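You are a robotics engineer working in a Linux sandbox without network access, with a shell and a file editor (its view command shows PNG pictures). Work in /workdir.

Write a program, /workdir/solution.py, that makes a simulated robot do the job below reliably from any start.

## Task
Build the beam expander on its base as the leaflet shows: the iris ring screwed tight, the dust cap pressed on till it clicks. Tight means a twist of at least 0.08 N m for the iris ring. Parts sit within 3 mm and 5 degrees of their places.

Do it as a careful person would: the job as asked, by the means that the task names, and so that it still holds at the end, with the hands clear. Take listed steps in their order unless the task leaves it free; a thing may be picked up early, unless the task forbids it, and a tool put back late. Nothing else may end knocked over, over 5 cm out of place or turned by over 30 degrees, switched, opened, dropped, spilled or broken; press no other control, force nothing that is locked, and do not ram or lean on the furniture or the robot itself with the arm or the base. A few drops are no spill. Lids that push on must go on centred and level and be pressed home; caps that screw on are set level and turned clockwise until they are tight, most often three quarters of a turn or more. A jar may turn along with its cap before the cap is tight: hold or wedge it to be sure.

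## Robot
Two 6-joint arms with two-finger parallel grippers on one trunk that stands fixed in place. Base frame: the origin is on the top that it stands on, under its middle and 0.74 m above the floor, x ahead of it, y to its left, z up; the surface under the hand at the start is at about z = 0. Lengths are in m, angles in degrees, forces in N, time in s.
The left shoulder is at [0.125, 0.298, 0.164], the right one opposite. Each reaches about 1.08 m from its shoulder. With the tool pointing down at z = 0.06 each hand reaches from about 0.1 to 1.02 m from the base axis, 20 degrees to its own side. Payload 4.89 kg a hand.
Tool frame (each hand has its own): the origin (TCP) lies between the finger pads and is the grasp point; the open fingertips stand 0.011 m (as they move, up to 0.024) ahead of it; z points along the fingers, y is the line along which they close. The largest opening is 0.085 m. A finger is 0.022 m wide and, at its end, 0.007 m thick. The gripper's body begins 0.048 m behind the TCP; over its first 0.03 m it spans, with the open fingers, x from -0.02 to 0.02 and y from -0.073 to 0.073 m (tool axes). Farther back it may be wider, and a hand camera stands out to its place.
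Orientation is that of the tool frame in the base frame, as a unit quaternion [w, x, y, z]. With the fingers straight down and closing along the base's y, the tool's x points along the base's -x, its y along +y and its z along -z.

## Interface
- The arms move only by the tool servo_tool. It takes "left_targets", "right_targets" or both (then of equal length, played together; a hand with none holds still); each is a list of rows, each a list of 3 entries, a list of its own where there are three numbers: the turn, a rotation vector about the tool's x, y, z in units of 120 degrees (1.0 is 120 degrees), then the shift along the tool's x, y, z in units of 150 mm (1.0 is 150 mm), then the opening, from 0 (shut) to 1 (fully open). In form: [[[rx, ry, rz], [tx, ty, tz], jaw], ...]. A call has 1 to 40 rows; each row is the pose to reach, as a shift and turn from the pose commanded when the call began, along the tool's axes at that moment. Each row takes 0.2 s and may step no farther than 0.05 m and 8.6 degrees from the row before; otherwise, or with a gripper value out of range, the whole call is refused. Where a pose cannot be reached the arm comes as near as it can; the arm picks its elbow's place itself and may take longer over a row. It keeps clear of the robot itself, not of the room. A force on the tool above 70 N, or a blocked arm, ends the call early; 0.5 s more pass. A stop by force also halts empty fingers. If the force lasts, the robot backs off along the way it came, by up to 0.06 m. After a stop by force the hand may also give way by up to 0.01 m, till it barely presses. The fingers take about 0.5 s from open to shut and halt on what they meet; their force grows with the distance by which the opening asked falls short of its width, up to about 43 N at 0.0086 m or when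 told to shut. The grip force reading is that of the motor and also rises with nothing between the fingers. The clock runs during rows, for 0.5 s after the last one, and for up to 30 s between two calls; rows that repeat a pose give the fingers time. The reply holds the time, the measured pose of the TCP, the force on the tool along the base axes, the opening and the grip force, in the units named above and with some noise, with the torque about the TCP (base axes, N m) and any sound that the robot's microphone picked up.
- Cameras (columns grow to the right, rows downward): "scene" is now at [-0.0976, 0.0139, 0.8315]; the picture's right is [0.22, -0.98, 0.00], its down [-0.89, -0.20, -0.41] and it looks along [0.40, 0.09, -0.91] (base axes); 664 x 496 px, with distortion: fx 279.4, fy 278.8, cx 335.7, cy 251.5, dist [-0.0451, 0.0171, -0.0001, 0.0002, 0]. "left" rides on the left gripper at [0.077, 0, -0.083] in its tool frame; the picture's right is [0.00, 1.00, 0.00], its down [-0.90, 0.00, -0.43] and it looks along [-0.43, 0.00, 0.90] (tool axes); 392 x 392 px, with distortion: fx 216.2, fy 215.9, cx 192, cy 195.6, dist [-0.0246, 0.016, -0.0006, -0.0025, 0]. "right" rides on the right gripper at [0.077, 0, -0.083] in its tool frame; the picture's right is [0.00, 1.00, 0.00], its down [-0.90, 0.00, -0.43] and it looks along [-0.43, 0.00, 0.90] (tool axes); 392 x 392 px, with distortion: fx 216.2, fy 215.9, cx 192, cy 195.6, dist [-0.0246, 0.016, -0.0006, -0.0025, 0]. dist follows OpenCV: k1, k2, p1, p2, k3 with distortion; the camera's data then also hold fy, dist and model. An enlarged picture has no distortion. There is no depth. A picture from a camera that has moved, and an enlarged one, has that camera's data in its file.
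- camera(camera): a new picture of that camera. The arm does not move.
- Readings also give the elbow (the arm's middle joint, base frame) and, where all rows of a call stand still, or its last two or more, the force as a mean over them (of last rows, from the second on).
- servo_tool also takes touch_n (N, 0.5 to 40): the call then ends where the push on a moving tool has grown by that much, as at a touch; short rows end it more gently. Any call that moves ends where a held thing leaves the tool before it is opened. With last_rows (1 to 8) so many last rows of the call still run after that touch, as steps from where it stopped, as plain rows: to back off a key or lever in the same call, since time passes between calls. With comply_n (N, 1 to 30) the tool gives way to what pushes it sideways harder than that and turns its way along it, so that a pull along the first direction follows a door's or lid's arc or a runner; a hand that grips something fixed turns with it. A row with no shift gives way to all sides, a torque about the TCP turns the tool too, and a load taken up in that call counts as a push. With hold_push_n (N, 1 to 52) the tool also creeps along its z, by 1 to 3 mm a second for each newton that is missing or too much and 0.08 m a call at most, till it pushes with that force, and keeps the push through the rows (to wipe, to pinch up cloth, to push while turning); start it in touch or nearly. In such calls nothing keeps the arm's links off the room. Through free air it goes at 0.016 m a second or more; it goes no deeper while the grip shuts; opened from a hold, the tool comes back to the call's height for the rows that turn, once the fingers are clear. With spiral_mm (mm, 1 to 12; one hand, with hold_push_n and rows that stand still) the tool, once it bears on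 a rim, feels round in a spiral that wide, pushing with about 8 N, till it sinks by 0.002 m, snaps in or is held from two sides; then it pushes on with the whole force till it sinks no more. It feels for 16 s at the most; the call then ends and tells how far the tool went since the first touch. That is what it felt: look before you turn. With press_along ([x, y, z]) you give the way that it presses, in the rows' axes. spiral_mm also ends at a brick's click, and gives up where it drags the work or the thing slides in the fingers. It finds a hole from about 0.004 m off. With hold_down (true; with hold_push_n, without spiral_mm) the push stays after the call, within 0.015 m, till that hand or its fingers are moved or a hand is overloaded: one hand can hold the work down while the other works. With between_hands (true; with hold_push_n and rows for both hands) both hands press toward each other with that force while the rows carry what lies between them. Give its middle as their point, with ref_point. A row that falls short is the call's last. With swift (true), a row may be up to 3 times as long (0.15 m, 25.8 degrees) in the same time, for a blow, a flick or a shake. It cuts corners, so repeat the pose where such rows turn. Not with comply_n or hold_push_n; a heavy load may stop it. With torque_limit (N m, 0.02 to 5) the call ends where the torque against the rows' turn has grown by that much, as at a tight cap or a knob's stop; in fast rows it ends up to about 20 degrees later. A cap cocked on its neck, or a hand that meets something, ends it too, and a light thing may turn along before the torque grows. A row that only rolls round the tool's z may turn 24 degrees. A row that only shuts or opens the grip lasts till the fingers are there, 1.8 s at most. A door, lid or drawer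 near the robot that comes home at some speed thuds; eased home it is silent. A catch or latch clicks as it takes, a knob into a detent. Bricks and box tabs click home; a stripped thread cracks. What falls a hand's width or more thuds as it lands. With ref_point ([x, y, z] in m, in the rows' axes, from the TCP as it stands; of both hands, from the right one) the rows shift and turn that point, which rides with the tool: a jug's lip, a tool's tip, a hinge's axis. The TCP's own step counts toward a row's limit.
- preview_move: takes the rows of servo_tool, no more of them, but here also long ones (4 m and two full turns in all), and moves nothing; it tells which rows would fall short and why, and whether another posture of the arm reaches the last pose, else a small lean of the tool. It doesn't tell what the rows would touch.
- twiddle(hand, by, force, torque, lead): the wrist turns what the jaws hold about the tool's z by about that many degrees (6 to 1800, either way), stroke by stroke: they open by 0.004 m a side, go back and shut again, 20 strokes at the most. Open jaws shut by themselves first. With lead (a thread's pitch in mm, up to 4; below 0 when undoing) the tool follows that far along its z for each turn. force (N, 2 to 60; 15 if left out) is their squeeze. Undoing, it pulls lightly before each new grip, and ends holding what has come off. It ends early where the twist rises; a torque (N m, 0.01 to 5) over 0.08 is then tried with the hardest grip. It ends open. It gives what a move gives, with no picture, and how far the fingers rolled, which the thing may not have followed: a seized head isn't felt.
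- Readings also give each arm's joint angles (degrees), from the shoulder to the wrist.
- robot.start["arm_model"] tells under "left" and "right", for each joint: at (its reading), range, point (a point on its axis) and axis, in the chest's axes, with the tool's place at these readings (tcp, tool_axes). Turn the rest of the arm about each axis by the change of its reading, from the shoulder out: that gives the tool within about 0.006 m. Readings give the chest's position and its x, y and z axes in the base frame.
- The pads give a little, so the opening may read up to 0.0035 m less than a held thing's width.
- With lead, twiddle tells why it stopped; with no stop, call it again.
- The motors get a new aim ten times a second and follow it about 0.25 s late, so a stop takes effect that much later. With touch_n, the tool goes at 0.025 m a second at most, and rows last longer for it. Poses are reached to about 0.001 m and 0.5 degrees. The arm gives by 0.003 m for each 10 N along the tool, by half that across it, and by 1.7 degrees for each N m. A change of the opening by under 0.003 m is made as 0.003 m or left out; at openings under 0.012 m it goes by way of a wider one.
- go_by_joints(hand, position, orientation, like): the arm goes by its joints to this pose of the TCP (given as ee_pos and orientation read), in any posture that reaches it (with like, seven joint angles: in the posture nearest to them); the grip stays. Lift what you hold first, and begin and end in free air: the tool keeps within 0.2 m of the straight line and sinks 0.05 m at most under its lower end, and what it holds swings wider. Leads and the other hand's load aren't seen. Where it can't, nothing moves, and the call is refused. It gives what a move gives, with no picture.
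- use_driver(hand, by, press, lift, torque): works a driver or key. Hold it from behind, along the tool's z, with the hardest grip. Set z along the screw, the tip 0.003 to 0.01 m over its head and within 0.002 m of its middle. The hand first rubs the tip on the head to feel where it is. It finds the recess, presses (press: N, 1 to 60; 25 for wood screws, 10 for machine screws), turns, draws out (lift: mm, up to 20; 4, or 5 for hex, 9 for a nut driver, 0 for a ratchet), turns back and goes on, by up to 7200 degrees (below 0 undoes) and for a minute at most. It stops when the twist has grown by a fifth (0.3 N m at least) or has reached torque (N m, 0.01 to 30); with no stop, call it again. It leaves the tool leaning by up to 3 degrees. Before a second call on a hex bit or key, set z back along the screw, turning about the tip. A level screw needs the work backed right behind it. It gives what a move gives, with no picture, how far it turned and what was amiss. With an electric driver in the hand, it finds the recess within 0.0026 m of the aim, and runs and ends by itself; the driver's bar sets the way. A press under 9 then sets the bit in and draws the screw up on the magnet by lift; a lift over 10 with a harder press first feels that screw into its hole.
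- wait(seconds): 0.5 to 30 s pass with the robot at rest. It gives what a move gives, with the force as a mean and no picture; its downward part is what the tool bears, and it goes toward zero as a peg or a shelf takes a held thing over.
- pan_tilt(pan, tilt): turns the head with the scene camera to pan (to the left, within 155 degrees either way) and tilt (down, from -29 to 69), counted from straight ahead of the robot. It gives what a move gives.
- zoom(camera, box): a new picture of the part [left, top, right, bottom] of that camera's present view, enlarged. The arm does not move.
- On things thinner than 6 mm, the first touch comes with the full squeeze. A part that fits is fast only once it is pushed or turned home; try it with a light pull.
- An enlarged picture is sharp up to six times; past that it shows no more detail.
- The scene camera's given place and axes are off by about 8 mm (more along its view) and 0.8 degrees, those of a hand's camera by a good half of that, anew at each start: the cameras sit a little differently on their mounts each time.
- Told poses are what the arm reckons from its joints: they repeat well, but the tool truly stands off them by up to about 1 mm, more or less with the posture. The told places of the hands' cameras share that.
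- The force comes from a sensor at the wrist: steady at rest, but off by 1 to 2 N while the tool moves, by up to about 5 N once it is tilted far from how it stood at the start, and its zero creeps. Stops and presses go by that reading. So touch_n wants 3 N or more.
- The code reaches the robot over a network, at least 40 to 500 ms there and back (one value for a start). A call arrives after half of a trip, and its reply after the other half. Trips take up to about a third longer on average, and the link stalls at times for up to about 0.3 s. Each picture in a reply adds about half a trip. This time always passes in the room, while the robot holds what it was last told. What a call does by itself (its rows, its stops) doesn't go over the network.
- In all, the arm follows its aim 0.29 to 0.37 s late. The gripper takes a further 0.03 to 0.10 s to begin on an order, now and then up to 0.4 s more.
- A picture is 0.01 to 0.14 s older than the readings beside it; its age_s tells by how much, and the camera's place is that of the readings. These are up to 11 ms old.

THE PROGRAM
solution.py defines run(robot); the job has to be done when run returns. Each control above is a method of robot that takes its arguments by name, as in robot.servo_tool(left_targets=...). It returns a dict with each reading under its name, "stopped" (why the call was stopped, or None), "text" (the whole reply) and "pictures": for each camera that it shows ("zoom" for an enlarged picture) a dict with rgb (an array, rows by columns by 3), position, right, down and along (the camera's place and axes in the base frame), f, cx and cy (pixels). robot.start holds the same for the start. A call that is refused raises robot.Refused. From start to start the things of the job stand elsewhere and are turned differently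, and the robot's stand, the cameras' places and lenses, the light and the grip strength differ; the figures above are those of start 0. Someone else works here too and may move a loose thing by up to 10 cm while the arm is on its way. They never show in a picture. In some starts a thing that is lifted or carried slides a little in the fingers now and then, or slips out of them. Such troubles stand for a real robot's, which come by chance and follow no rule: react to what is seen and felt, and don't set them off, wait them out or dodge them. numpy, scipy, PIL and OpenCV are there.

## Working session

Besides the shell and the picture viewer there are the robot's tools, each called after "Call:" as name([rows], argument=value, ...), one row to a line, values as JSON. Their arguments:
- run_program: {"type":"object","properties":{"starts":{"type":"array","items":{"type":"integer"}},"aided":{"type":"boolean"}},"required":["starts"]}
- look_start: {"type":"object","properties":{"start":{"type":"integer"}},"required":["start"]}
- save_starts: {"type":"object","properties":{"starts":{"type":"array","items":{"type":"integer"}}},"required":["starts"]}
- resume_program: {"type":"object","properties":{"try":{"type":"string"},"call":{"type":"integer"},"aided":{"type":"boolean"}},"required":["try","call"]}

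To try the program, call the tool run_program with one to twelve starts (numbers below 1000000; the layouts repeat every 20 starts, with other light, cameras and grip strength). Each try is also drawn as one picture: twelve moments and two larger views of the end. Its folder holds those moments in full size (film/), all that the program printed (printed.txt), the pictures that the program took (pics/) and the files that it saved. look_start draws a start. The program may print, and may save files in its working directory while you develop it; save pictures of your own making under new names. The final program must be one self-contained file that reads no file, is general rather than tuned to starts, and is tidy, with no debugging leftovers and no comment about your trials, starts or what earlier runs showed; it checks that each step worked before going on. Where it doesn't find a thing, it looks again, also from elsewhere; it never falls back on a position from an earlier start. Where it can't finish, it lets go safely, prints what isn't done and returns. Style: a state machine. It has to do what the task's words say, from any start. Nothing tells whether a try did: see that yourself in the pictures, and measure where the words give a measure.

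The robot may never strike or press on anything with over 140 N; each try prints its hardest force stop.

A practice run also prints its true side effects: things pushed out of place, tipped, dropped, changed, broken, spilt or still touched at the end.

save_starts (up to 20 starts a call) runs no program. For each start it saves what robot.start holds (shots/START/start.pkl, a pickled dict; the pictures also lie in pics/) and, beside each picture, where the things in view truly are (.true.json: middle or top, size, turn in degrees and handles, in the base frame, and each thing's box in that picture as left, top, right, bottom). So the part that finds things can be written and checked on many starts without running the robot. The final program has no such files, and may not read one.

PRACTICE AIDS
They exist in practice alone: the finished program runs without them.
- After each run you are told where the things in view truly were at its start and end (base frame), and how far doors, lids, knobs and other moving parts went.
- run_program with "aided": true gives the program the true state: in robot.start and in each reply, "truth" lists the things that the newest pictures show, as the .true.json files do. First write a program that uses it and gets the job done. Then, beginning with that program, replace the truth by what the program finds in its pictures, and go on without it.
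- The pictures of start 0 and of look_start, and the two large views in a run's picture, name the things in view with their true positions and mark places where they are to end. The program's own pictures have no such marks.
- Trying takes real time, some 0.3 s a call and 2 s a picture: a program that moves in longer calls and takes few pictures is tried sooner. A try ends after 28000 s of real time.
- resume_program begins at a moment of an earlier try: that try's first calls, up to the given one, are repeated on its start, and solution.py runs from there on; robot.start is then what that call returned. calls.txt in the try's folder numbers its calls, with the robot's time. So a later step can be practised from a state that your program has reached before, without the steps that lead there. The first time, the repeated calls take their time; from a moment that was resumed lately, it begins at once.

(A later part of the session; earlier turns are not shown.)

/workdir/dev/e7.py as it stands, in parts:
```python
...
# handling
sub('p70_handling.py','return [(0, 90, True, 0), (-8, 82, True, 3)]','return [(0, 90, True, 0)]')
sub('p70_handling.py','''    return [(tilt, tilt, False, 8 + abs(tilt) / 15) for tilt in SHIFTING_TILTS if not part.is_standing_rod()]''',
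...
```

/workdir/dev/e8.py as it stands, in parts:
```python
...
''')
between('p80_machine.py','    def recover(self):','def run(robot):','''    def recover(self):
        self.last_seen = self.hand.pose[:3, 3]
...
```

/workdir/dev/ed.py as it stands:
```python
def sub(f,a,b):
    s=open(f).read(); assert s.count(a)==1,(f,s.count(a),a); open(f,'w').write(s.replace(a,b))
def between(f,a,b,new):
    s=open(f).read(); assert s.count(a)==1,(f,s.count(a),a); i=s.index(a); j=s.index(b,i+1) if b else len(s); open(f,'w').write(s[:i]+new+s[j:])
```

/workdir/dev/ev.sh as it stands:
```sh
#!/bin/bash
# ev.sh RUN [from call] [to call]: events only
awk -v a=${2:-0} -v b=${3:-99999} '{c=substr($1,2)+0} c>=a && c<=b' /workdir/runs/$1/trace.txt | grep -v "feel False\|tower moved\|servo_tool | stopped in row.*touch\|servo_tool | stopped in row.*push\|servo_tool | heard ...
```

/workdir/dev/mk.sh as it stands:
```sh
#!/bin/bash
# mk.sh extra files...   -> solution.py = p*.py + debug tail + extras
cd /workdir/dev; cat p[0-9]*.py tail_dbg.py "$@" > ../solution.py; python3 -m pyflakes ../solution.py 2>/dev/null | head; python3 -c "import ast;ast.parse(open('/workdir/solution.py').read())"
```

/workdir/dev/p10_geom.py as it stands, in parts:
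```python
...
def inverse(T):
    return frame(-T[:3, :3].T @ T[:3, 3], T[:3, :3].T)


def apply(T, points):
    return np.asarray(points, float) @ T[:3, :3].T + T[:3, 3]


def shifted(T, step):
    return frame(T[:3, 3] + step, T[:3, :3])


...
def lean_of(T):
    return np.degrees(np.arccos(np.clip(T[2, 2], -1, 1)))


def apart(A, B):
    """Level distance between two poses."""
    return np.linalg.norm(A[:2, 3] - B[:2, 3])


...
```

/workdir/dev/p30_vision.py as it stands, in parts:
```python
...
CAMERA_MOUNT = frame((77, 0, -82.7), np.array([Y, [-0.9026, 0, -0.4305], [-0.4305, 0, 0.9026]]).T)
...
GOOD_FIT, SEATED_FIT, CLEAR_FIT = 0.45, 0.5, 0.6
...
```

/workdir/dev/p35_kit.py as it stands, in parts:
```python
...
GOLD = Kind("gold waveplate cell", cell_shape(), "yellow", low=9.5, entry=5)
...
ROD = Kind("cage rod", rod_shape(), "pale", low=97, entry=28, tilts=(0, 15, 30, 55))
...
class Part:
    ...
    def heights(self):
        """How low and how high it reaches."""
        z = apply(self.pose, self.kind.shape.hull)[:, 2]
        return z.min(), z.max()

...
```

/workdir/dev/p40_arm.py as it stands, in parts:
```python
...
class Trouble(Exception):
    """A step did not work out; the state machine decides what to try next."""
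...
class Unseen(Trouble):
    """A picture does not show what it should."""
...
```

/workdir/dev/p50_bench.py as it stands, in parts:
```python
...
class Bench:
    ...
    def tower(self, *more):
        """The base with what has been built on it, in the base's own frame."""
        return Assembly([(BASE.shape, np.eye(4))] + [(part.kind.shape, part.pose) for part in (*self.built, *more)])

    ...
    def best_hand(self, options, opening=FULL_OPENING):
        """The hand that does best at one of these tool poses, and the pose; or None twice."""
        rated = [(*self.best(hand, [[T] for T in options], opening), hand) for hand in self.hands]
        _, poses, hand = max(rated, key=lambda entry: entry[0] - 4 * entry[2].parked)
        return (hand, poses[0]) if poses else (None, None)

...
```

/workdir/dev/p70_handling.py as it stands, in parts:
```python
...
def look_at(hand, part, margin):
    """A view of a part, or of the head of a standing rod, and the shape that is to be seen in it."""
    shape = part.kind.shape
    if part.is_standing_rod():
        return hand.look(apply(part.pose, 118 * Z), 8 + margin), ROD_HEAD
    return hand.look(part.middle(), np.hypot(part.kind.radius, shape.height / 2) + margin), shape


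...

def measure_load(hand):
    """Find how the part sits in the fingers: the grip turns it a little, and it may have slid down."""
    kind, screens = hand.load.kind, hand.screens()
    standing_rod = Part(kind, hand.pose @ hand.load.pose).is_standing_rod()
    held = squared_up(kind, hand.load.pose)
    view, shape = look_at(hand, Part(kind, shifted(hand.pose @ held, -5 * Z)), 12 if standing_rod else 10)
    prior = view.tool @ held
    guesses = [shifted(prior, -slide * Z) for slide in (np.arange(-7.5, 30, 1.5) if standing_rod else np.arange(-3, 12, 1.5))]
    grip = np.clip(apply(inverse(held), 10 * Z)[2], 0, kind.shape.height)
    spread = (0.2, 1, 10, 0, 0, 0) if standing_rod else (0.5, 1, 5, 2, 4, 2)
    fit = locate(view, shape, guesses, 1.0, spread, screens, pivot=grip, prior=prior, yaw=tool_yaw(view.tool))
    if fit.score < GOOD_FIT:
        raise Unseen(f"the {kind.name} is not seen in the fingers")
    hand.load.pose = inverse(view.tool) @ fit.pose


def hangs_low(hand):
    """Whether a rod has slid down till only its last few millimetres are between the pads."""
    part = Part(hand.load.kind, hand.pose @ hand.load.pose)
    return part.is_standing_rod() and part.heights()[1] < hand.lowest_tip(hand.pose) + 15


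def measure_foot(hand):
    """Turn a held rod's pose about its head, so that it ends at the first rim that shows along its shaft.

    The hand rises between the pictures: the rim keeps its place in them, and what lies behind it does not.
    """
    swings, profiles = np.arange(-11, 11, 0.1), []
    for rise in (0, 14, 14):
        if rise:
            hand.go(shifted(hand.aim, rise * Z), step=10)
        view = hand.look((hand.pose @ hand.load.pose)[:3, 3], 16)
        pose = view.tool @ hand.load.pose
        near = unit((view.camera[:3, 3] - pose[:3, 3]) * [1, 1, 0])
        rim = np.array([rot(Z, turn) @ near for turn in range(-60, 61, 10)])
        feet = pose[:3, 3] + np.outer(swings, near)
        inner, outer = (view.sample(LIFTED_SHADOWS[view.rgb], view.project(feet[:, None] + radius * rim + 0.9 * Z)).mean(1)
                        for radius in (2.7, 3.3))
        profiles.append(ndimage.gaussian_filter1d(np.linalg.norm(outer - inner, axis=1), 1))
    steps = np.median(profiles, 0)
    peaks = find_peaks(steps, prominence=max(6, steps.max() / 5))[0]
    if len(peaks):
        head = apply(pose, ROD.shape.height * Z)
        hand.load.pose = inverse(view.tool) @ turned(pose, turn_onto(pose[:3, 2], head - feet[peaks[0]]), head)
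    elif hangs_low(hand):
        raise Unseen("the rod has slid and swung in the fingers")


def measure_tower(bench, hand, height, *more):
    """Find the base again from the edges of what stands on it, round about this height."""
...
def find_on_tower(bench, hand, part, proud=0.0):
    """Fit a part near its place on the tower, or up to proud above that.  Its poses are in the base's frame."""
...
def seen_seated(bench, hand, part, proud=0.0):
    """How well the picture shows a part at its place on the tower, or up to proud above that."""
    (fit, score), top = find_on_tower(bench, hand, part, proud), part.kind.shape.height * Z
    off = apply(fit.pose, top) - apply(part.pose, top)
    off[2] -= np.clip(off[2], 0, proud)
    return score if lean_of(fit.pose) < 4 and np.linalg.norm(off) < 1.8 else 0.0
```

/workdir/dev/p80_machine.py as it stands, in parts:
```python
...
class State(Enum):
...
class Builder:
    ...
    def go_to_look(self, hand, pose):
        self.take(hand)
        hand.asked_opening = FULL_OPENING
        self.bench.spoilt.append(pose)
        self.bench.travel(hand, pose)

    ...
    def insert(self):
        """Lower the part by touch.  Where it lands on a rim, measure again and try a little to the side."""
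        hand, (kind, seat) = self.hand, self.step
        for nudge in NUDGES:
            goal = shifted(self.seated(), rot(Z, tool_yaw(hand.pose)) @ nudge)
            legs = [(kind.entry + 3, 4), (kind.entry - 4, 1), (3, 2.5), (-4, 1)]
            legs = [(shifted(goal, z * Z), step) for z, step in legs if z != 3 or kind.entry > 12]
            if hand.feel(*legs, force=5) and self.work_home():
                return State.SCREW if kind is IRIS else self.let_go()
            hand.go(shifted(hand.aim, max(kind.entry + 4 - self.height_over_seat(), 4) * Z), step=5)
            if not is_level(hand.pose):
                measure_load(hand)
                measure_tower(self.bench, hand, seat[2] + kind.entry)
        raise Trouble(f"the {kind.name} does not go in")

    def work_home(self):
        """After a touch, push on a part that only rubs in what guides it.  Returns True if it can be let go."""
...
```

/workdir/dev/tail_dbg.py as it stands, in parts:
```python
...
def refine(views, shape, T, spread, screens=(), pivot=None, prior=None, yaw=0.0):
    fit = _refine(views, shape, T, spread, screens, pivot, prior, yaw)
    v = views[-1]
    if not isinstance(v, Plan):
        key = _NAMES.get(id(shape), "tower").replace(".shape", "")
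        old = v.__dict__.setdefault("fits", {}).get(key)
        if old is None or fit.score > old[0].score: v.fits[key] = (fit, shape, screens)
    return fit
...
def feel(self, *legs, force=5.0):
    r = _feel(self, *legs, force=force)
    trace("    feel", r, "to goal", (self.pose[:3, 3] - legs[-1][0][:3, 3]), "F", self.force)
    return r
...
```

View /workdir/runs/048_start66/film.png

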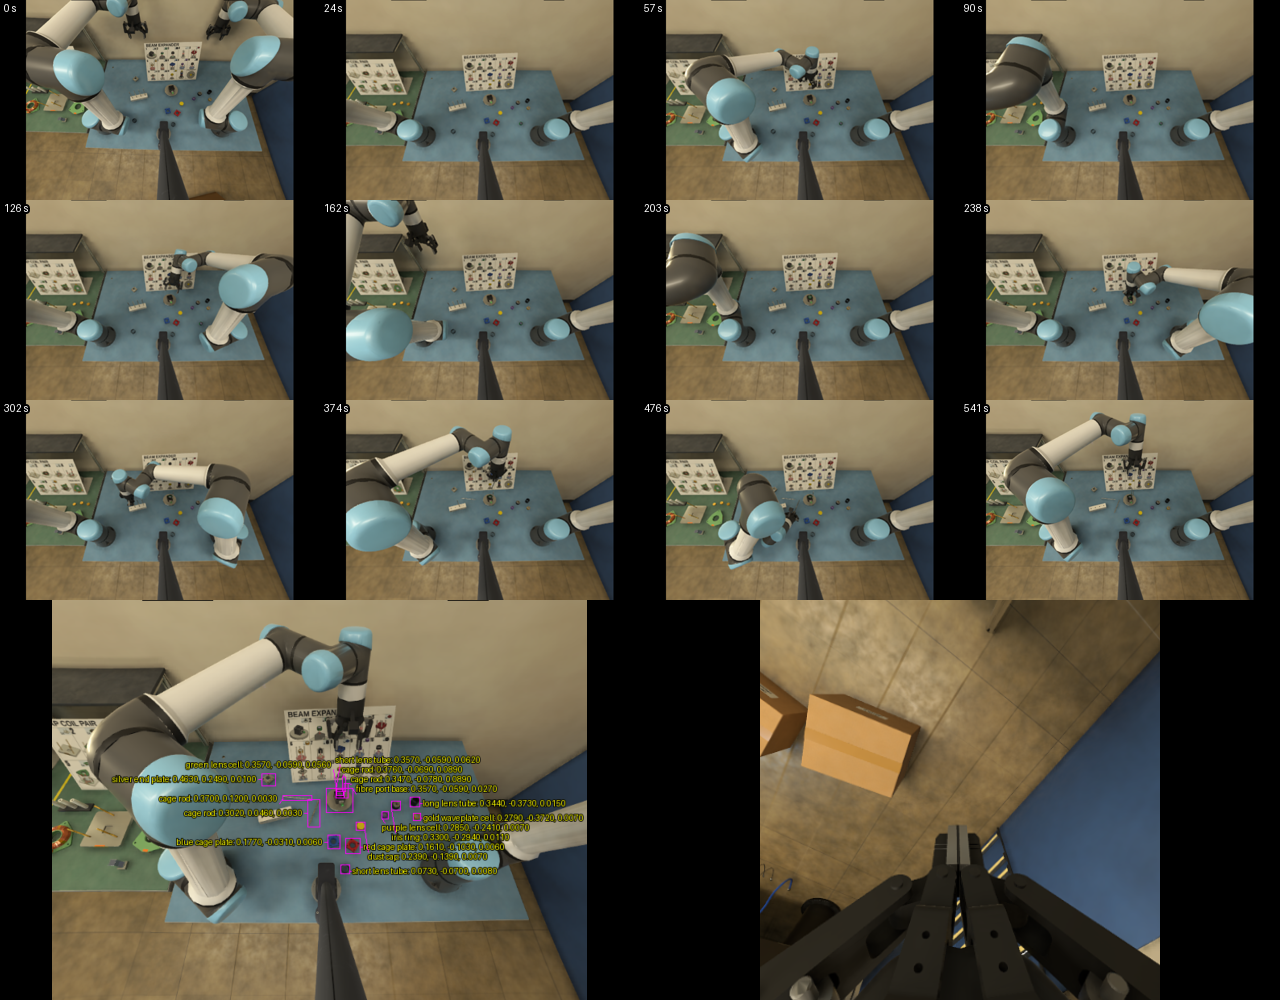

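```bash
cd /workdir/dev; python3 - <<'E'
from ed import *
f='p70_handling.py'
sub(f,'''    elif hangs_low(hand):
        raise Unseen("the rod has slid and swung in the fingers")
''','')
f='p80_machine.py'
sub(f,'''            measure_load(hand)
            measure_tower(bench, hand, seat[2] + kind.entry)
            if kind is ROD:
''','''            measure_load(hand)
            if hangs_low(hand):
                raise Trouble("the rod has slid down in the fingers")
            measure_tower(bench, hand, seat[2] + kind.entry)
            if kind is ROD:
''')
sub(f,'''            if hand.feel(*legs, force=5) and self.work_home():
''','''            if not hand.feel(*legs, force=5):
                raise Trouble(f"the {kind.name} met nothing where its seat should be")
            if self.work_home():
''')
E
cat p36_survey.py; cat inj.py; grep -l "INSERT" ../runs/04*/trace.txt | xargs grep -A1 "INSERT" | grep "feel False" | head
```

```text
# ---------------------------------------------------------------- finding things on the table

PLAN_SCALE = 1.5
TABLE_COLOUR = np.array([0.40, 0.49, 0.51], np.float32)
HUES = {"red": (0, 18), "yellow": (45, 22), "green": (135, 30), "blue": (222, 20), "purple": (280, 30)}


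def hsv(rgb):
    return cv2.split(cv2.cvtColor(rgb, cv2.COLOR_RGB2HSV))


def joined(views, lens, axes, size):
    """Views from one place, blended into the picture of a camera with this lens and these axes."""
    total = np.zeros((*size[::-1], 4), np.float32)
    for view in views:
        own = np.array([[view.f, 0, view.centre[0]], [0, view.f, view.centre[1]], [0, 0, 1]])
        weight = np.outer(*(np.bartlett(n) for n in view.size[::-1]))[..., None]
        total += cv2.warpPerspective(np.dstack([view.rgb * weight, weight]).astype(np.float32),
                                     lens @ axes.T @ view.camera[:3, :3] @ np.linalg.inv(own), size)
    return cv2.convertScaleAbs(total[..., :3] / (total[..., 3:] + 1e-6))


class Plan(View):
    """Views from one place, joined into one that looks straight down on a stretch of the table."""

    def __init__(self, views, low, high):
        eye, axes = views[0].camera[:3, 3], np.array([-Y, -X, -Z]).T
        size = (PLAN_SCALE * np.subtract(high, low)[::-1]).astype(int)
        f, (cy, cx) = PLAN_SCALE * eye[2], PLAN_SCALE * (high - eye[:2])
        rgb = joined(views, np.array([[f, 0, cx], [0, f, cy], [0, 0, 1]]), axes, size)
        super().__init__(dict(rgb=rgb, f=f, cx=cx, cy=cy), frame(eye, axes))
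        rgb = cv2.GaussianBlur(rgb / np.float32(255), (0, 0), 0.8)
        bare = self._bare(rgb)
        rgb *= self._evening_out(rgb, bare)
        self.masks = self._sort_colours(rgb)
        patches = cv2.findContours(ndimage.binary_opening(bare, iterations=3).astype(np.uint8),
                                   cv2.RETR_EXTERNAL, cv2.CHAIN_APPROX_SIMPLE)[0]
        self.table = max(patches, key=cv2.contourArea, default=np.zeros((1, 1, 2)))[:, 0]
        self.free = ndimage.binary_erosion(self._filled(self.table), iterations=int(10 * PLAN_SCALE))

    @staticmethod
    def _bare(rgb):
        hue, strength, value = hsv(rgb)
        return (abs(hue - 190) < 35) & (abs(strength - 0.22) < 0.14) & (value > 0.2)

    def _evening_out(self, rgb, bare):
        """The gains that give the bare table the same colour everywhere, whatever the light."""
        light = np.dstack([cv2.resize(channel * bare, self.size // 24, interpolation=cv2.INTER_AREA)
                           for channel in (*cv2.split(rgb), np.float32(1))])
        light = cv2.GaussianBlur(light, (0, 0), 1.5) + 1e-3 * light.mean((0, 1)) + 1e-9
        return cv2.resize(TABLE_COLOUR * light[..., 3:] / light[..., :3], self.size)

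    @staticmethod
    def _sort_colours(rgb):
        hue, strength, value = hsv(rgb)
        masks = {name: (strength > 0.42) & (value > 0.13) & (abs(wrap(hue - middle)) < half)
                 for name, (middle, half) in HUES.items()}
        vivid = ndimage.binary_dilation(np.any(list(masks.values()), 0), iterations=2)
        masks["black"] = ~vivid & (value < 0.29)
        masks["pale"] = ~vivid & (value >= 0.29) & (rgb[..., 0] > 0.93 * rgb[..., 2])
        masks["plain"] = masks["black"] | masks["pale"]
        masks["any"] = vivid | masks["plain"]
        return {name: ndimage.binary_fill_holes(mask) for name, mask in masks.items()}

    def _filled(self, pixels):
        """The convex hull of some pixels, as a mask."""
        mask = np.zeros(self.size[::-1], np.uint8)
        if len(pixels):
            cv2.fillConvexPoly(mask, cv2.convexHull(np.round(np.clip(pixels, -1e4, 1e4)).astype(np.int32)), 1)
        return mask > 0

    def exclude(self, posts):
        """Look for no parts in what these posts cover."""
        ring = np.array([rot(Z, a) @ X for a in range(0, 360, 30)])
        for x, y, radius, top in posts:
            self.free &= ~self._filled(self.project(np.vstack([[x, y, z] + (radius + 3) * ring for z in (0, top)])))

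    def shows(self, point):
        """Whether a point is in view over the free table."""
        pixel = self.project(point)
        return bool(self.holds(pixel) and self.free[int(pixel[1]), int(pixel[0])])

    def surroundings(self):
        """Posts for the wall along the table's far edge, and for the shelf over the bench to its left."""
        edge = self.at_height(self.table, 0)
        far = edge[:, 0].max() - 10
        left = edge[edge[:, 0] > far - 300, 1].max()
        shelf = [(far - x, left + y, 60, 400) for x in (30, 90, 150) for y in range(30, 400, 60)]
        under_it = [(far - 220, left + y, 60, 280) for y in range(150, 400, 60)]
        return [(far + 1e5, 0, 1e5, 1e4), *shelf, *under_it]

    def leaflet(self):
        """Posts for the leaflet, which stands behind the work and leans back."""
        side, radius = int(150 * PLAN_SCALE), 16
        wide = cv2.morphologyEx(self.masks["any"].astype(np.uint8), cv2.MORPH_OPEN, np.ones((side // 2, side)),
                                borderType=cv2.BORDER_CONSTANT, borderValue=0)
        wide[int(self.project(380 * X)[1]):] = 0
        wide = cv2.dilate(wide, np.ones((1, int(40 * PLAN_SCALE))))
        depth = wide.sum(0) / PLAN_SCALE
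        posts = []
        for column in range(0, self.size[0], int(24 * PLAN_SCALE)):
            if depth[column] > 2 * radius:
                x, y, _ = self.at_height((column, np.flatnonzero(wide[:, column])[-1]), 0)
                posts += [(x + back, y, radius, min(2 * (back + radius), 270)) for back in range(radius, 170, 22)]
        return posts

    def spot(self, kind, pitch, count):
        """The likeliest few poses of a part, by its outline in its colour's mask."""
        shrink = 3
        mask, free = (cv2.resize(image.astype(np.float32), None, fx=1 / shrink, fy=1 / shrink,
                                 interpolation=cv2.INTER_AREA) for image in (self.masks[kind.colour], self.free))
        reach = int(max(kind.shape.width, kind.shape.height) * 0.7 * PLAN_SCALE / shrink) + 8
        period = 180 if pitch == LYING or kind is STAND else 90 if kind.square and kind is not BASE else 1
        yaws, matches = np.arange(0, period, 3 if kind is ROD else 10), []
        for yaw in yaws:
            outline = reach - apply(kind.resting((0, 0), yaw, pitch), kind.shape.hull)[:, 1::-1] * PLAN_SCALE / shrink
            inner = cv2.fillConvexPoly(np.zeros((2 * reach + 1,) * 2, np.uint8),
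                                       cv2.convexHull(np.round(outline).astype(np.int32)), 1)
            away = cv2.distanceTransform(1 - inner, cv2.DIST_L2, 3)
            outer = (away > 2) & (away < 6)
            matches.append(cv2.filter2D(mask, -1, inner / inner.sum() - outer / outer.sum()))
        match, best = np.max(matches, 0) * free, np.argmax(matches, 0)
        found = []
        while len(found) < count and match.max() > 0.4:
            row, column = np.unravel_index(match.argmax(), match.shape)
            T = kind.resting((0, 0), yaws[best[row, column]], pitch)
            at = self.at_height(shrink * np.array([column, row]) + (shrink - 1) / 2, Part(kind, T).middle()[2])
            found.append(shifted(T, at * [1, 1, 0]))
            cv2.circle(match, (int(column), int(row)), reach // 2, 0, -1)
        return found

    def patches(self, kind):
        """Patches with a part's colour and about its size, mostly with bare table round them, each as its points."""
        mask = cv2.morphologyEx((self.masks[kind.colour] & self.free).astype(np.uint8), cv2.MORPH_OPEN, np.ones((4, 4)))
        _, labels, stats, _ = cv2.connectedComponentsWithStats(mask)
        size, found = PLAN_SCALE * max(kind.shape.width, kind.shape.height), []
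        share = stats[:, cv2.CC_STAT_AREA] / (size * PLAN_SCALE * kind.shape.width)
        length = np.hypot(stats[:, cv2.CC_STAT_WIDTH], stats[:, cv2.CC_STAT_HEIGHT]) / size
        for label in np.flatnonzero((share > 0.2) & (share < 1.8) & (length > 0.35)):
            away = cv2.distanceTransform((labels != label).astype(np.uint8), cv2.DIST_L2, 3)
            if self.masks["any"][(away > 4) & (away < 8)].mean() < (0.3 if kind is ROD else 0.5):
                found.append(self.at_height(np.argwhere(labels == label)[:, ::-1], 8 if kind is ROD else 14))
        return found

    def rods_on_end(self):
        """Rods that stand on the table, the clearest first.  Their shafts mirror it, but their heads are pale."""
        _, labels, stats, _ = cv2.connectedComponentsWithStats(self.masks[ROD.colour].astype(np.uint8))
        fits, area = [], stats[:, cv2.CC_STAT_AREA] / PLAN_SCALE ** 2
        for label in np.flatnonzero((area > 12) & (area < 1200)):
            points = self.at_height(np.argwhere(labels == label)[:, ::-1], ROD.shape.height)
            away = np.linalg.norm((points - self.camera[:3, 3])[:, :2], axis=1)
            foot = points[away > away.max() - ROD.shape.width].mean(0) * [1, 1, 0]
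            if self.shows(foot):
                fits.append(locate(self, ROD.shape, [upright(foot)], 3, (2, 2, 0, 0, 0, 0)))
        return [Part(ROD, fit.pose) for fit in sorted(fits, key=lambda fit: -fit.score) if fit.score > CLEAR_FIT]

    def overlap(self, part):
        """How well the part's silhouette agrees with its colour's mask, from 0 to 1."""
        inner = self._filled(self.project(apply(part.pose, part.kind.shape.hull)))
        near = cv2.dilate(inner.astype(np.uint8), np.ones((21, 21))) > 0
        mask = self.masks[part.kind.colour]
        return (mask & inner).sum() / max((mask & near | inner).sum(), 1)

    def _along_mask(self, rod):
        """A lying rod's pose from its mask: its highlight would mislead the edges."""
        near = cv2.dilate(self._filled(self.project(apply(rod, ROD.shape.hull))).astype(np.uint8), np.ones((15, 15)))
        points = self.at_height(np.argwhere(self.masks[ROD.colour] & (near > 0))[:, ::-1], rod[2, 3])
        if len(points) < 10:
            return Fit(rod)
        middle = points.mean(0)
        along = np.linalg.svd(points - middle, full_matrices=False)[2][0]
        return Fit(ROD.resting(middle, heading(along), LYING, rod[2, 3] - ROD.radius), 1.0)

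    def _fitted(self, kind, T):
        part = Part(kind, T)
        if kind is ROD:
            return self._along_mask(T)
        turns = range(0, 90, 6) if kind is BASE else (-5, 0, 5) if kind.square or part.pitch() == LYING else (0,)
        poses = [T, kind.reversed(T)] if kind in ONE_WAY else [T]
        fits = [locate(self, kind.shape, [turned(pose, rot(Z, turn), part.middle()) for turn in turns], 8,
                       (4, 4, 0, 0, 0, 5), pivot=kind.shape.height / 2) for pose in poses]
        return max(fits, key=lambda fit: fit.score + 0.1 * fit.pose[2, 2])

    def recognise(self, kind, pitches, floor=lambda point: 0.0):
        """Parts that the plan may show, each with how well it does so."""
        found = []
        for pitch in pitches:
            for T in self.spot(kind, pitch, 6):
                middle = Part(kind, T).middle()
                T = shifted(T, (middle - self.camera[:3, 3]) * floor(middle) / (middle[2] - self.camera[2, 3]))
                fit = self._fitted(kind, T)
                part = Part(kind, fit.pose)
                found.append((fit.score * self.overlap(part) ** 2, part))
        return sorted(found, key=lambda entry: -entry[0])


# ---- practice only: let parts fall to exercise the recovery
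INJ = dict(done=set(), b=None, rng=None, p=0.5, rod=1.0, steps=range(15))
_init = Builder.__init__
def _init2(self, robot):
    _init(self, robot); INJ["b"] = self
    INJ["rng"] = np.random.default_rng(int(robot.start["pictures"]["scene"]["rgb"].sum()))
Builder.__init__ = _init2
_play = Hand.play
def play(self, poses, **options):
    b = INJ["b"]
    if b is None or not self.load or options or Spy.state not in ("pick", "carry") or len(poses) < 5: return _play(self, poses, **options)
    k, rng = len(b.bench.built), INJ["rng"]
    if k not in INJ:
        INJ[k] = ("pick" if rng.random() < (0.1 if self.load.kind is ROD else 0.35) else "carry") if k in INJ["steps"] and rng.random() < (INJ["rod"] if self.load.kind is ROD else INJ["p"]) else None
    if INJ[k] != Spy.state: return _play(self, poses, **options)
    INJ[k] = None
    n = len(poses) - 1 if Spy.state == "pick" else int(np.clip(len(poses) * rng.uniform(0.2, 1.1), 1, len(poses) - 1))
    if n > 15: _play(self, poses[:n - 10]); poses, n = poses[n - 10:], 10
    rows = self._rows((poses + poses[-1:] * 2)[:n + 2])
    for row in rows[self.side + "_targets"][n - 1:]: row[2] = min(1.0, row[2] + 0.25)
    self._read(self.robot.servo_tool(**rows))
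    self.aim, lost, self.load = self.pose, self.load, None
    _play(self, [self.aim] * 2)
    trace("  INJECT", Spy.state, "part at", (self.pose @ lost.pose)[:3, 3])
    raise Dropped(f"the {lost.kind.name} was let fall")
Hand.play = play
_survey = Builder.survey
def survey(self):
    r = _survey(self)
    k = len(self.bench.built)
    if self.lifted:
        t = self.robot.camera(camera="scene").get("truth") or []
        trace("    truth", [(1000 * np.array(x["centre"])).astype(int).tolist() + [x["tilt"]] for x in t if x["name"] == STEPS[k][0].name])
    return r
Builder.survey = survey
../runs/046_start66/trace.txt-[180 t393]     feel False to goal [ 0.14 -0.15  0.13] F [ 0.2 -0.9 -0.4]
../runs/046_start66/trace.txt-[281 t548]     feel False to goal [ 0.78  0.63 -0.35] F [ 1.  -0.8 -0.1]
../runs/048_start66/trace.txt-[180 t393]     feel False to goal [ 0.49 -0.45  0.32] F [ 0.9 -0.9 -0.7]
```

```bash
cd /workdir/runs; for d in 0*; do [ -f $d/trace.txt ] && grep -B4 "slipped out" $d/trace.txt | awk -v d=$d '/\] [A-Z_]+ [0-9]/{s=$3} /TROUBLE/&&/slipped/{print d, s, $0}' ; done | sed -E 's/\[[0-9]+ t[0-9]+\] +TROUBLE Dropped//' | cut -c1-150 | sort -u -k3 | sort | tail -50
```

```text
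032_start20 CARRY ('the blue cage plate slipped out of the fingers') at [220.4  22.7 206.9]
033_start24  ('the green lens cell slipped out of the fingers') at [ 389.5 -240.7   73. ]
033_start24 CARRY ('the dust cap slipped out of the fingers') at [ 185.9 -101.3  210.3]
033_start27 CARRY ('the iris ring slipped out of the fingers') at [ 179.7 -161.   197. ]
033_start27 CARRY ('the iris ring slipped out of the fingers') at [329.5 -59.9 184.4]
033_start27 PICK ('the iris ring slipped out of the fingers') at [ 344.4 -164.9   72.9]
033_start27 PICK ('the iris ring slipped out of the fingers') at [330.9 -61.2  73.5]
033_start3 CARRY ('the gold waveplate cell slipped out of the fingers') at [311.4   5.1 193.8]
033_start3 PICK ('the gold waveplate cell slipped out of the fingers') at [160.8 -72.6  78.2]
036_start41 PICK ('the cage rod slipped out of the fingers') at [269.3 158.1  71.8]
036_start42 CARRY ('the cage rod slipped out of the fingers') at [395.9 -71.3 255.5]
036_start42 PICK ('the cage rod slipped out of the fingers') at [374.  -14.9  70.4]
036_start42 PUT_DOWN ('the cage rod slipped out of the fingers') at [406.1 299.6  70.4]
039_start48 CARRY ('the cage rod slipped out of the fingers') at [379.1 186.7 167.9]
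039_start49 PICK ('the cage rod slipped out of the fingers') at [369.3 261.8 169.7]
040_start48 PICK ('the cage rod slipped out of the fingers') at [ 434.7 -255.2   64.6]
040_start48 PUT_DOWN ('the cage rod slipped out of the fingers') at [ 434.8 -295.2   69.6]
040_start50 PICK ('the cage rod slipped out of the fingers') at [434.9 299.1  69.5]
046_start63 PICK ('the purple lens cell slipped out of the fingers') at [ 188.4 -241.6   74.9]
046_start64 PICK ('the gold waveplate cell slipped out of the fingers') at [ 138.6 -209.4   57.2]
046_start65 CARRY ('the cage rod slipped out of the fingers') at [343.7 -72.1 294.3]
046_start65 PICK ('the blue cage plate slipped out of the fingers') at [ 288.5 -200.8   70.6]
046_start66 CARRY ('the cage rod slipped out of the fingers') at [324.1  61.4 172.2]
```

```bash
cd /workdir/dev; python3 - <<'E'
from ed import *
f='p70_handling.py'
between(f,'def find_on_tower(',None,'''def seen_seated(bench, hand, part, proud=0.0):
    """How well the picture shows a part at its place on the tower, or up to proud above that.

    The gold cell, which falls the last bit, also counts if it has caught askew: its pose then tells how.
    """
    kind, top = part.kind, part.kind.shape.height * Z
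    if kind is ROD:
        view = look_at(hand, Part(ROD, bench.base @ part.pose), 10)[0]
    else:
        view = measure_tower(bench, hand, part.heights()[1] - 5, part)
    seat, screens = bench.base @ part.pose, [*hand.screens(), (bench.tower(), bench.base)]
    level = max((refine([view], kind.shape, shifted(seat, z * Z), (0.4, 0.4, 0.5, 0, 0, 1), screens)
                 for z in {0.0, proud}), key=lambda fit: fit.score)
    free = refine([view], kind.shape, level.pose, (1, 1, 3, 4, 4, 2), screens)
    fit = free if free.score > level.score + 0.05 else level
    off = apply(fit.pose, top) - apply(seat, top)
    off[2] -= np.clip(off[2], 0, proud)
    if level.score > SEATED_FIT and lean_of(fit.pose) < 4 and np.linalg.norm(off) < 1.8:
        return level.score
    if kind is GOLD and fit.score > CLEAR_FIT and lean_of(fit.pose) > 2:
        part.pose = inverse(bench.base) @ fit.pose
        return fit.score
    return 0.0
''')
f='p80_machine.py'
between(f,'        if seen_seated(self.bench, self.hand, part) < SEATED_FIT:','        self.bench.built.append(part)','''        if not seen_seated(self.bench, self.hand, part):
            raise Trouble(f"the {kind.name} is not on its seat")
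''')
between(f,'        while len(scores) < 2 and min','        return State.CHECK if self.fastened','''        while len(scores) < 2 and all(scores):
            hand, self.beside = bench.best_hand(views)
            if not hand:
                return State.SEARCH
            self.go_to_look(hand, self.beside)
            try:
                scores.append(seen_seated(bench, hand, part, kind.proud))
            except Unseen:
                return State.SEARCH
            views = [T for T in views if apart(T @ CAMERA_MOUNT, self.beside @ CAMERA_MOUNT) > 80]
        if not all(scores) or np.mean(scores) < CLEAR_FIT:
            return State.SEARCH
''')
E
grep -n "SEATED_FIT\|find_on_tower" p*.py; cat p[0-9]*.py > /tmp/s.py; awk 'length>120' /tmp/s.py | wc -l; awk 'length>126' /tmp/s.py; ./mk.sh
```

```text
p30_vision.py:8:GOOD_FIT, SEATED_FIT, CLEAR_FIT = 0.45, 0.5, 0.6
p70_handling.py:294:    if level.score > SEATED_FIT and lean_of(fit.pose) < 4 and np.linalg.norm(off) < 1.8:
11
```

Call:
run_program(starts=[69,70,71,72,73,74])

```text
start 69: the program ran to its end; ended at 929 s after 445 calls; force stops 0; side effects: none; picture: runs/049_start69/film.png
truly, at the start (base frame, m): fibre port base middle [0.23, 0.086, 0.027], turned -118.0 degrees; cage rod middle [0.361, 0.295, 0.067], turned -75.0 degrees; cage rod middle [0.37, 0.262, 0.067], turned -75.0 degrees; cage rod middle [0.379, 0.229, 0.067], turned -75.0 degrees; cage rod middle [0.388, 0.196, 0.067], turned -75.0 degrees; green lens cell middle [0.439, -0.301, 0.007], turned -108.0 degrees; short lens tube middle [0.343, 0.032, 0.008], turned -10.0 degrees; red cage plate middle [0.14, 0.225, 0.006], turned 118.0 degrees; gold waveplate cell middle [0.304, -0.18, 0.007], turned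 -180.0 degrees; long lens tube middle [0.213, -0.104, 0.015], turned 24.0 degrees; blue cage plate middle [0.298, -0.106, 0.006], turned 91.0 degrees; purple lens cell middle [0.407, 0.08, 0.007], turned 85.0 degrees; short lens tube middle [0.337, 0.109, 0.008], turned -94.0 degrees; silver end plate middle [0.211, 0.313, 0.01], turned 169.0 degrees; iris ring middle [0.124, -0.184, 0.011], turned -112.0 degrees; dust cap middle [0.442, -0.153, 0.007], turned -110.0 degrees
truly, at the end (base frame, m): fibre port base middle [0.23, 0.086, 0.027], turned -118.0 degrees; cage rod middle [0.21, 0.08, 0.089], turned -42.0 degrees; cage rod middle [0.225, 0.106, 0.089], turned 136.0 degrees; cage rod middle [0.251, 0.092, 0.089], turned -131.0 degrees; red cage plate middle [0.231, 0.086, 0.075], turned 151.0 degrees; blue cage plate middle [0.231, 0.086, 0.118], turned 151.0 degrees; purple lens cell middle [0.231, 0.086, 0.126], turned 101.0 degrees; silver end plate middle [0.231, 0.086, 0.149], turned 151.0 degrees; iris ring middle [0.231, 0.086, 0.163], turned -81.0 degrees; dust cap middle [0.231, 0.086, 0.173], turned -19.0 degrees
the blue cage plate is not where it was
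the short lens tube slipped out of the fingers
calls 445 looks 120 MB 339 cpu 58

start 70: the program ran to its end; ended at 1100 s after 527 calls; force stops 0; side effects: none; picture: runs/049_start70/film.png
truly, at the start (base frame, m): fibre port base middle [0.242, 0.084, 0.027], turned -176.0 degrees; cage rod middle [0.403, 0.193, 0.067], turned -115.0 degrees; cage rod middle [0.388, 0.162, 0.067], turned -115.0 degrees; cage rod middle [0.374, 0.131, 0.067], turned -115.0 degrees; cage rod middle [0.359, 0.1, 0.067], turned -115.0 degrees; green lens cell middle [0.386, -0.253, 0.007], turned -140.0 degrees; short lens tube middle [0.364, 0.012, 0.008], turned -102.0 degrees; red cage plate middle [0.124, -0.074, 0.006], turned 81.0 degrees; gold waveplate cell middle [0.312, -0.242, 0.007], turned -105.0 degrees; long lens tube middle [0.306, -0.126, 0.015], turned -177.0 degrees; blue cage plate middle [0.332, -0.434, 0.006], turned 163.0 degrees; purple lens cell middle [0.374, -0.152, 0.007], turned 14.0 degrees; short lens tube middle [0.135, -0.151, 0.008], turned -54.0 degrees; silver end plate middle [0.214, 0.207, 0.01], turned -116.0 degrees; iris ring middle [0.344, -0.323, 0.011], turned 50.0 degrees; dust cap middle [0.256, -0.157, 0.007], turned -103.0 degrees
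truly, at the end (base frame, m): fibre port base middle [0.242, 0.084, 0.027], turned -176.0 degrees; cage rod middle [0.226, 0.098, 0.089], turned -115.0 degrees; cage rod middle [0.228, 0.068, 0.089], turned -118.0 degrees; cage rod middle [0.258, 0.07, 0.089], turned -157.0 degrees; cage rod middle [0.256, 0.1, 0.089], turned -62.0 degrees; short lens tube middle [0.242, 0.084, 0.061], turned -125.0 degrees; red cage plate middle [0.242, 0.084, 0.075], turned 93.0 degrees; long lens tube middle [0.242, 0.084, 0.096], turned -114.0 degrees; blue cage plate middle [0.242, 0.084, 0.118], turned 4.0 degrees; purple lens cell middle [0.242, 0.084, 0.126], turned 92.0 degrees; silver end plate middle [0.242, 0.084, 0.149], turned -87.0 degrees; iris ring middle [0.242, 0.084, 0.163], turned 113.0 degrees; dust cap middle [0.242, 0.084, 0.173], turned -69.0 degrees
the red cage plate slipped out of the fingers
the gold waveplate cell slipped out of the fingers
the gold waveplate cell slipped out of the fingers
the blue cage plate slipped out of the fingers
the blue cage plate is not where it was
calls 527 looks 123 MB 348 cpu 96

start 71: the program ran to its end; ended at 1027 s after 403 calls; force stops 0; side effects: none; picture: runs/049_start71/film.png
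truly, at the start (base frame, m): fibre port base middle [0.226, -0.186, 0.027], turned 174.0 degrees; cage rod middle [0.437, 0.165, 0.067], turned -92.0 degrees; cage rod middle [0.436, 0.131, 0.067], turned -92.0 degrees; cage rod middle [0.434, 0.097, 0.067], turned -92.0 degrees; cage rod middle [0.433, 0.063, 0.067], turned -92.0 degrees; green lens cell middle [0.261, 0.172, 0.007], turned -93.0 degrees; short lens tube middle [0.252, 0.025, 0.008], turned 150.0 degrees; red cage plate middle [0.262, 0.332, 0.006], turned 78.0 degrees; gold waveplate cell middle [0.398, 0.011, 0.007], turned -66.0 degrees; long lens tube middle [0.378, -0.195, 0.015], turned 36.0 degrees; blue cage plate middle [0.183, -0.009, 0.006], turned -15.0 degrees; purple lens cell middle [0.089, -0.174, 0.007], turned -139.0 degrees; short lens tube middle [0.381, 0.216, 0.008], turned -77.0 degrees; silver end plate middle [0.292, -0.08, 0.01], turned -138.0 degrees; dust cap middle [0.384, -0.343, 0.007], turned 60.0 degrees; expander leaflet middle [0.591, 0.023, 0.133], turned -92.0 degrees
truly, at the end (base frame, m): fibre port base middle [0.226, -0.186, 0.027], turned 174.0 degrees; cage rod middle [0.21, -0.199, 0.089], turned -138.0 degrees; cage rod middle [0.24, -0.202, 0.089], turned -171.0 degrees; cage rod middle [0.213, -0.17, 0.089], turned -96.0 degrees; red cage plate middle [0.226, -0.186, 0.075], turned 84.0 degrees; blue cage plate middle [0.226, -0.186, 0.118], turned -5.0 degrees; silver end plate middle [0.227, -0.186, 0.149], turned 175.0 degrees; iris ring middle [0.227, -0.186, 0.163], turned -100.0 degrees; dust cap middle [0.227, -0.186, 0.173], turned 100.0 degrees
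calls 403 looks 115 MB 291 cpu 47

start 72: the program ran to its end; ended at 1021 s after 470 calls; force stops 0; side effects: none; picture: runs/049_start72/film.png
truly, at the start (base frame, m): fibre port base middle [0.16, 0.119, 0.027], turned -38.0 degrees; cage rod middle [0.396, 0.13, 0.067], turned -96.0 degrees; cage rod middle [0.393, 0.096, 0.067], turned -96.0 degrees; cage rod middle [0.39, 0.063, 0.067], turned -96.0 degrees; cage rod middle [0.386, 0.029, 0.067], turned -96.0 degrees; green lens cell middle [0.296, -0.391, 0.007], turned 144.0 degrees; short lens tube middle [0.194, -0.054, 0.008], turned -114.0 degrees; red cage plate middle [0.19, 0.247, 0.006], turned -164.0 degrees; gold waveplate cell middle [0.353, -0.198, 0.007], turned -153.0 degrees; long lens tube middle [0.411, -0.16, 0.015], turned 15.0 degrees; blue cage plate middle [0.382, -0.264, 0.006], turned 99.0 degrees; purple lens cell middle [0.511, -0.207, 0.007], turned -158.0 degrees; short lens tube middle [0.35, -0.048, 0.008], turned 74.0 degrees; silver end plate middle [0.336, 0.351, 0.01], turned 91.0 degrees; iris ring middle [0.336, -0.127, 0.011], turned -145.0 degrees; dust cap middle [0.249, -0.061, 0.007], turned -174.0 degrees
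truly, at the end (base frame, m): fibre port base middle [0.16, 0.119, 0.027], turned -38.0 degrees; cage rod middle [0.157, 0.14, 0.089], turned -12.0 degrees; cage rod middle [0.139, 0.116, 0.089], turned -74.0 degrees; cage rod middle [0.181, 0.122, 0.089], turned -48.0 degrees; red cage plate middle [0.16, 0.119, 0.075], turned 142.0 degrees; blue cage plate middle [0.16, 0.119, 0.118], turned 144.0 degrees; silver end plate middle [0.16, 0.119, 0.149], turned 54.0 degrees; iris ring middle [0.16, 0.119, 0.163], turned -151.0 degrees; dust cap middle [0.16, 0.119, 0.173], turned -165.0 degrees
the green lens cell is not where it was
the cage rod slipped out of the fingers
calls 470 looks 123 MB 439 cpu 76

start 73: the program ran to its end; ended at 855 s after 382 calls; force stops 0; side effects: none; picture: runs/049_start73/film.png
truly, at the start (base frame, m): fibre port base middle [0.213, 0.031, 0.027], turned -151.0 degrees; cage rod middle [0.381, 0.255, 0.067], turned -86.0 degrees; cage rod middle [0.383, 0.221, 0.067], turned -86.0 degrees; cage rod middle [0.385, 0.187, 0.067], turned -86.0 degrees; cage rod middle [0.387, 0.153, 0.067], turned -86.0 degrees; green lens cell middle [0.356, -0.212, 0.007], turned 2.0 degrees; short lens tube middle [0.169, 0.176, 0.008], turned 7.0 degrees; red cage plate middle [0.286, 0.162, 0.006], turned 173.0 degrees; gold waveplate cell middle [0.405, -0.166, 0.007], turned -79.0 degrees; long lens tube middle [0.42, -0.108, 0.015], turned -102.0 degrees; blue cage plate middle [0.223, -0.274, 0.006], turned 141.0 degrees; purple lens cell middle [0.314, -0.39, 0.007], turned 39.0 degrees; short lens tube middle [0.116, 0.169, 0.008], turned 32.0 degrees; silver end plate middle [0.271, 0.343, 0.01],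 turned -147.0 degrees; iris ring middle [0.329, -0.129, 0.011], turned -86.0 degrees; dust cap middle [0.125, -0.1, 0.007], turned -2.0 degrees
truly, at the end (base frame, m): fibre port base middle [0.213, 0.031, 0.027], turned -151.0 degrees; cage rod middle [0.193, 0.036, 0.089], turned 91.0 degrees; cage rod middle [0.219, 0.051, 0.089], turned -62.0 degrees; cage rod middle [0.207, 0.01, 0.089], turned -104.0 degrees; cage rod middle [0.234, 0.025, 0.089], turned -101.0 degrees; red cage plate middle [0.213, 0.03, 0.075], turned -152.0 degrees; blue cage plate middle [0.213, 0.03, 0.118], turned 119.0 degrees; silver end plate middle [0.213, 0.03, 0.149], turned -150.0 degrees; iris ring middle [0.213, 0.03, 0.163], turned -56.0 degrees; dust cap middle [0.213, 0.03, 0.173], turned -2.0 degrees
calls 382 looks 109 MB 294 cpu 44

start 74: the program ran to its end; ended at 985 s after 389 calls; force stops 0; side effects: none; picture: runs/049_start74/film.png
truly, at the start (base frame, m): fibre port base middle [0.211, -0.043, 0.027], turned -103.0 degrees; cage rod middle [0.404, 0.224, 0.067], turned -84.0 degrees; cage rod middle [0.407, 0.19, 0.067], turned -84.0 degrees; cage rod middle [0.41, 0.157, 0.067], turned -84.0 degrees; cage rod middle [0.414, 0.123, 0.067], turned -84.0 degrees; green lens cell middle [0.311, 0.132, 0.007], turned 147.0 degrees; short lens tube middle [0.317, -0.032, 0.008], turned 84.0 degrees; red cage plate middle [0.434, 0.058, 0.006], turned 138.0 degrees; gold waveplate cell middle [0.275, -0.234, 0.007], turned -31.0 degrees; long lens tube middle [0.402, -0.252, 0.015], turned -20.0 degrees; blue cage plate middle [0.39, -0.175, 0.006], turned 77.0 degrees; purple lens cell middle [0.401, -0.38, 0.007], turned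 -94.0 degrees; short lens tube middle [0.221, 0.093, 0.008], turned 84.0 degrees; silver end plate middle [0.293, 0.259, 0.01], turned -165.0 degrees; iris ring middle [0.153, -0.168, 0.011], turned -70.0 degrees; dust cap middle [0.379, -0.115, 0.007], turned -77.0 degrees
truly, at the end (base frame, m): fibre port base middle [0.211, -0.043, 0.027], turned -103.0 degrees; cage rod middle [0.193, -0.054, 0.089], turned -45.0 degrees; cage rod middle [0.2, -0.025, 0.089], turned -178.0 degrees; cage rod middle [0.222, -0.061, 0.089], turned -120.0 degrees; cage rod middle [0.229, -0.032, 0.089], turned -57.0 degrees; red cage plate middle [0.211, -0.043, 0.075], turned -104.0 degrees; long lens tube middle [0.211, -0.043, 0.096], turned 9.0 degrees; blue cage plate middle [0.211, -0.043, 0.118], turned 166.0 degrees; silver end plate middle [0.211, -0.043, 0.149], turned -104.0 degrees; iris ring middle [0.211, -0.043, 0.163], turned -54.0 degrees; dust cap middle [0.211, -0.043, 0.173], turned -91.0 degrees
calls 389 looks 109 MB 291 cpu 45
```

```bash
cd /workdir/dev; for s in 69 70 71 72 73 74; do echo "== $s"; bash ev.sh 049_start$s 0 9999 "load moved\|feel True\|seated 0.[6-9]\|foot moved\| move .*seat cpu\|loose..\|CALIBRATE\|FINISH\|SQUARE\|SCREW\|PRESS\|LET_IN" | cut -c1-170; done
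```

```text
== 69
[258] SEARCH 9 blue cage plate right
[305] servo_tool | stopped in row 6 (right hand): the held thing left the tool; the commanded pose is now the measured one
[305] TROUBLE Dropped('the short lens tube slipped out of the fingers') at [337.5 109.5 179.9]
[343] move right [208.31 317.1 9.85] pitch 0 yaw 80 tilt -20 -20 RELAY cpu 0.1
[351] PUT_DOWN 12 silver end plate right
[395] twiddle | fingers rolled: 1050.0 / strokes: 7
[396] twiddle | fingers rolled: 52.0 / strokes: 2 / stopped: the twist at the wrist rose to the torque asked for
[404] move left [ 449.49 -154.41 6.5 ] pitch 0 yaw -135 tilt 20 20 RELAY cpu 0.9
[412] PUT_DOWN 14 dust cap left
[440] servo_tool | heard: snap
== 70
[206] TROUBLE Dropped('the red cage plate slipped out of the fingers') at [131. 42. 124.8]
[257] TROUBLE Dropped('the gold waveplate cell slipped out of the fingers') at [267.8 -38.3 209.9]
[289] TROUBLE Dropped('the gold waveplate cell slipped out of the fingers') at [279.6 -37.8 184.3]
[348] move right [ 329.38 -438.47 6.35] pitch 0 yaw -17 tilt 20 20 RELAY cpu 0.1
[356] PUT_DOWN 9 blue cage plate right
[359] servo_tool | stopped in row 2 (right hand): the held thing left the tool; the commanded pose is now the measured one
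[359] TROUBLE Dropped('the blue cage plate slipped out of the fingers') at [352.2 -39.2 62.1]
[388] SEARCH 9 blue cage plate right
[390] move right [263.17 -3.31 6.35] pitch 0 yaw -56 tilt 20 20 RELAY cpu 0.2
[398] PUT_DOWN 9 blue cage plate right
[492] twiddle | fingers rolled: 1040.0 / strokes: 7
[493] twiddle | fingers rolled: 43.0 / strokes: 2 / stopped: the twist at the wrist rose to the torque asked for
[522] servo_tool | heard: snap
== 71
[334] move right [ 225.23 -452.35 10.5 ] pitch 0 yaw -60 tilt 35 35 RELAY cpu 0.2
[346] PUT_DOWN 13 iris ring right
[368] twiddle | fingers rolled: 1050.0 / strokes: 7
[369] twiddle | fingers rolled: 33.0 / strokes: 2 / stopped: the twist at the wrist rose to the torque asked for
[398] servo_tool | heard: snap
== 72
[77] SEARCH 0 green lens cell left
[152] servo_tool | stopped in row 8 (left hand): the held thing left the tool; the commanded pose is now the measured one
[152] TROUBLE Dropped('the cage rod slipped out of the fingers') at [286.9 87.9 166.4]
[173] INSPECT 3 cage rod left
[177] seated 0.0 {'ROD': 0.03}
[177] SEARCH 3 cage rod right
[179] RESCUE 3 cage rod right
[194] rescued right [271.44 92.15 23.6 ] yaw -200 tilt 0 w 5.6
[194] PUT_DOWN 3 cage rod right
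[200] SEARCH 3 cage rod right
[273] INSPECT 5 cage rod left
[352] move left [ 506.75 -197.94 7. ] pitch 0 yaw -150 tilt 35 35 RELAY cpu 0.8
[360] PUT_DOWN 10 purple lens cell left
[436] twiddle | fingers rolled: 1050.0 / strokes: 7
[437] twiddle | fingers rolled: 51.0 / strokes: 2 / stopped: the twist at the wrist rose to the torque asked for
[465] servo_tool | heard: snap
== 73
[347] twiddle | fingers rolled: 1060.0 / strokes: 7
[348] twiddle | fingers rolled: 37.0 / strokes: 2 / stopped: the twist at the wrist rose to the torque asked for
[377] servo_tool | heard: snap
== 74
[353] twiddle | fingers rolled: 1050.0 / strokes: 7
[354] twiddle | fingers rolled: 44.0 / strokes: 2 / stopped: the twist at the wrist rose to the torque asked for
[384] servo_tool | heard: snap
```

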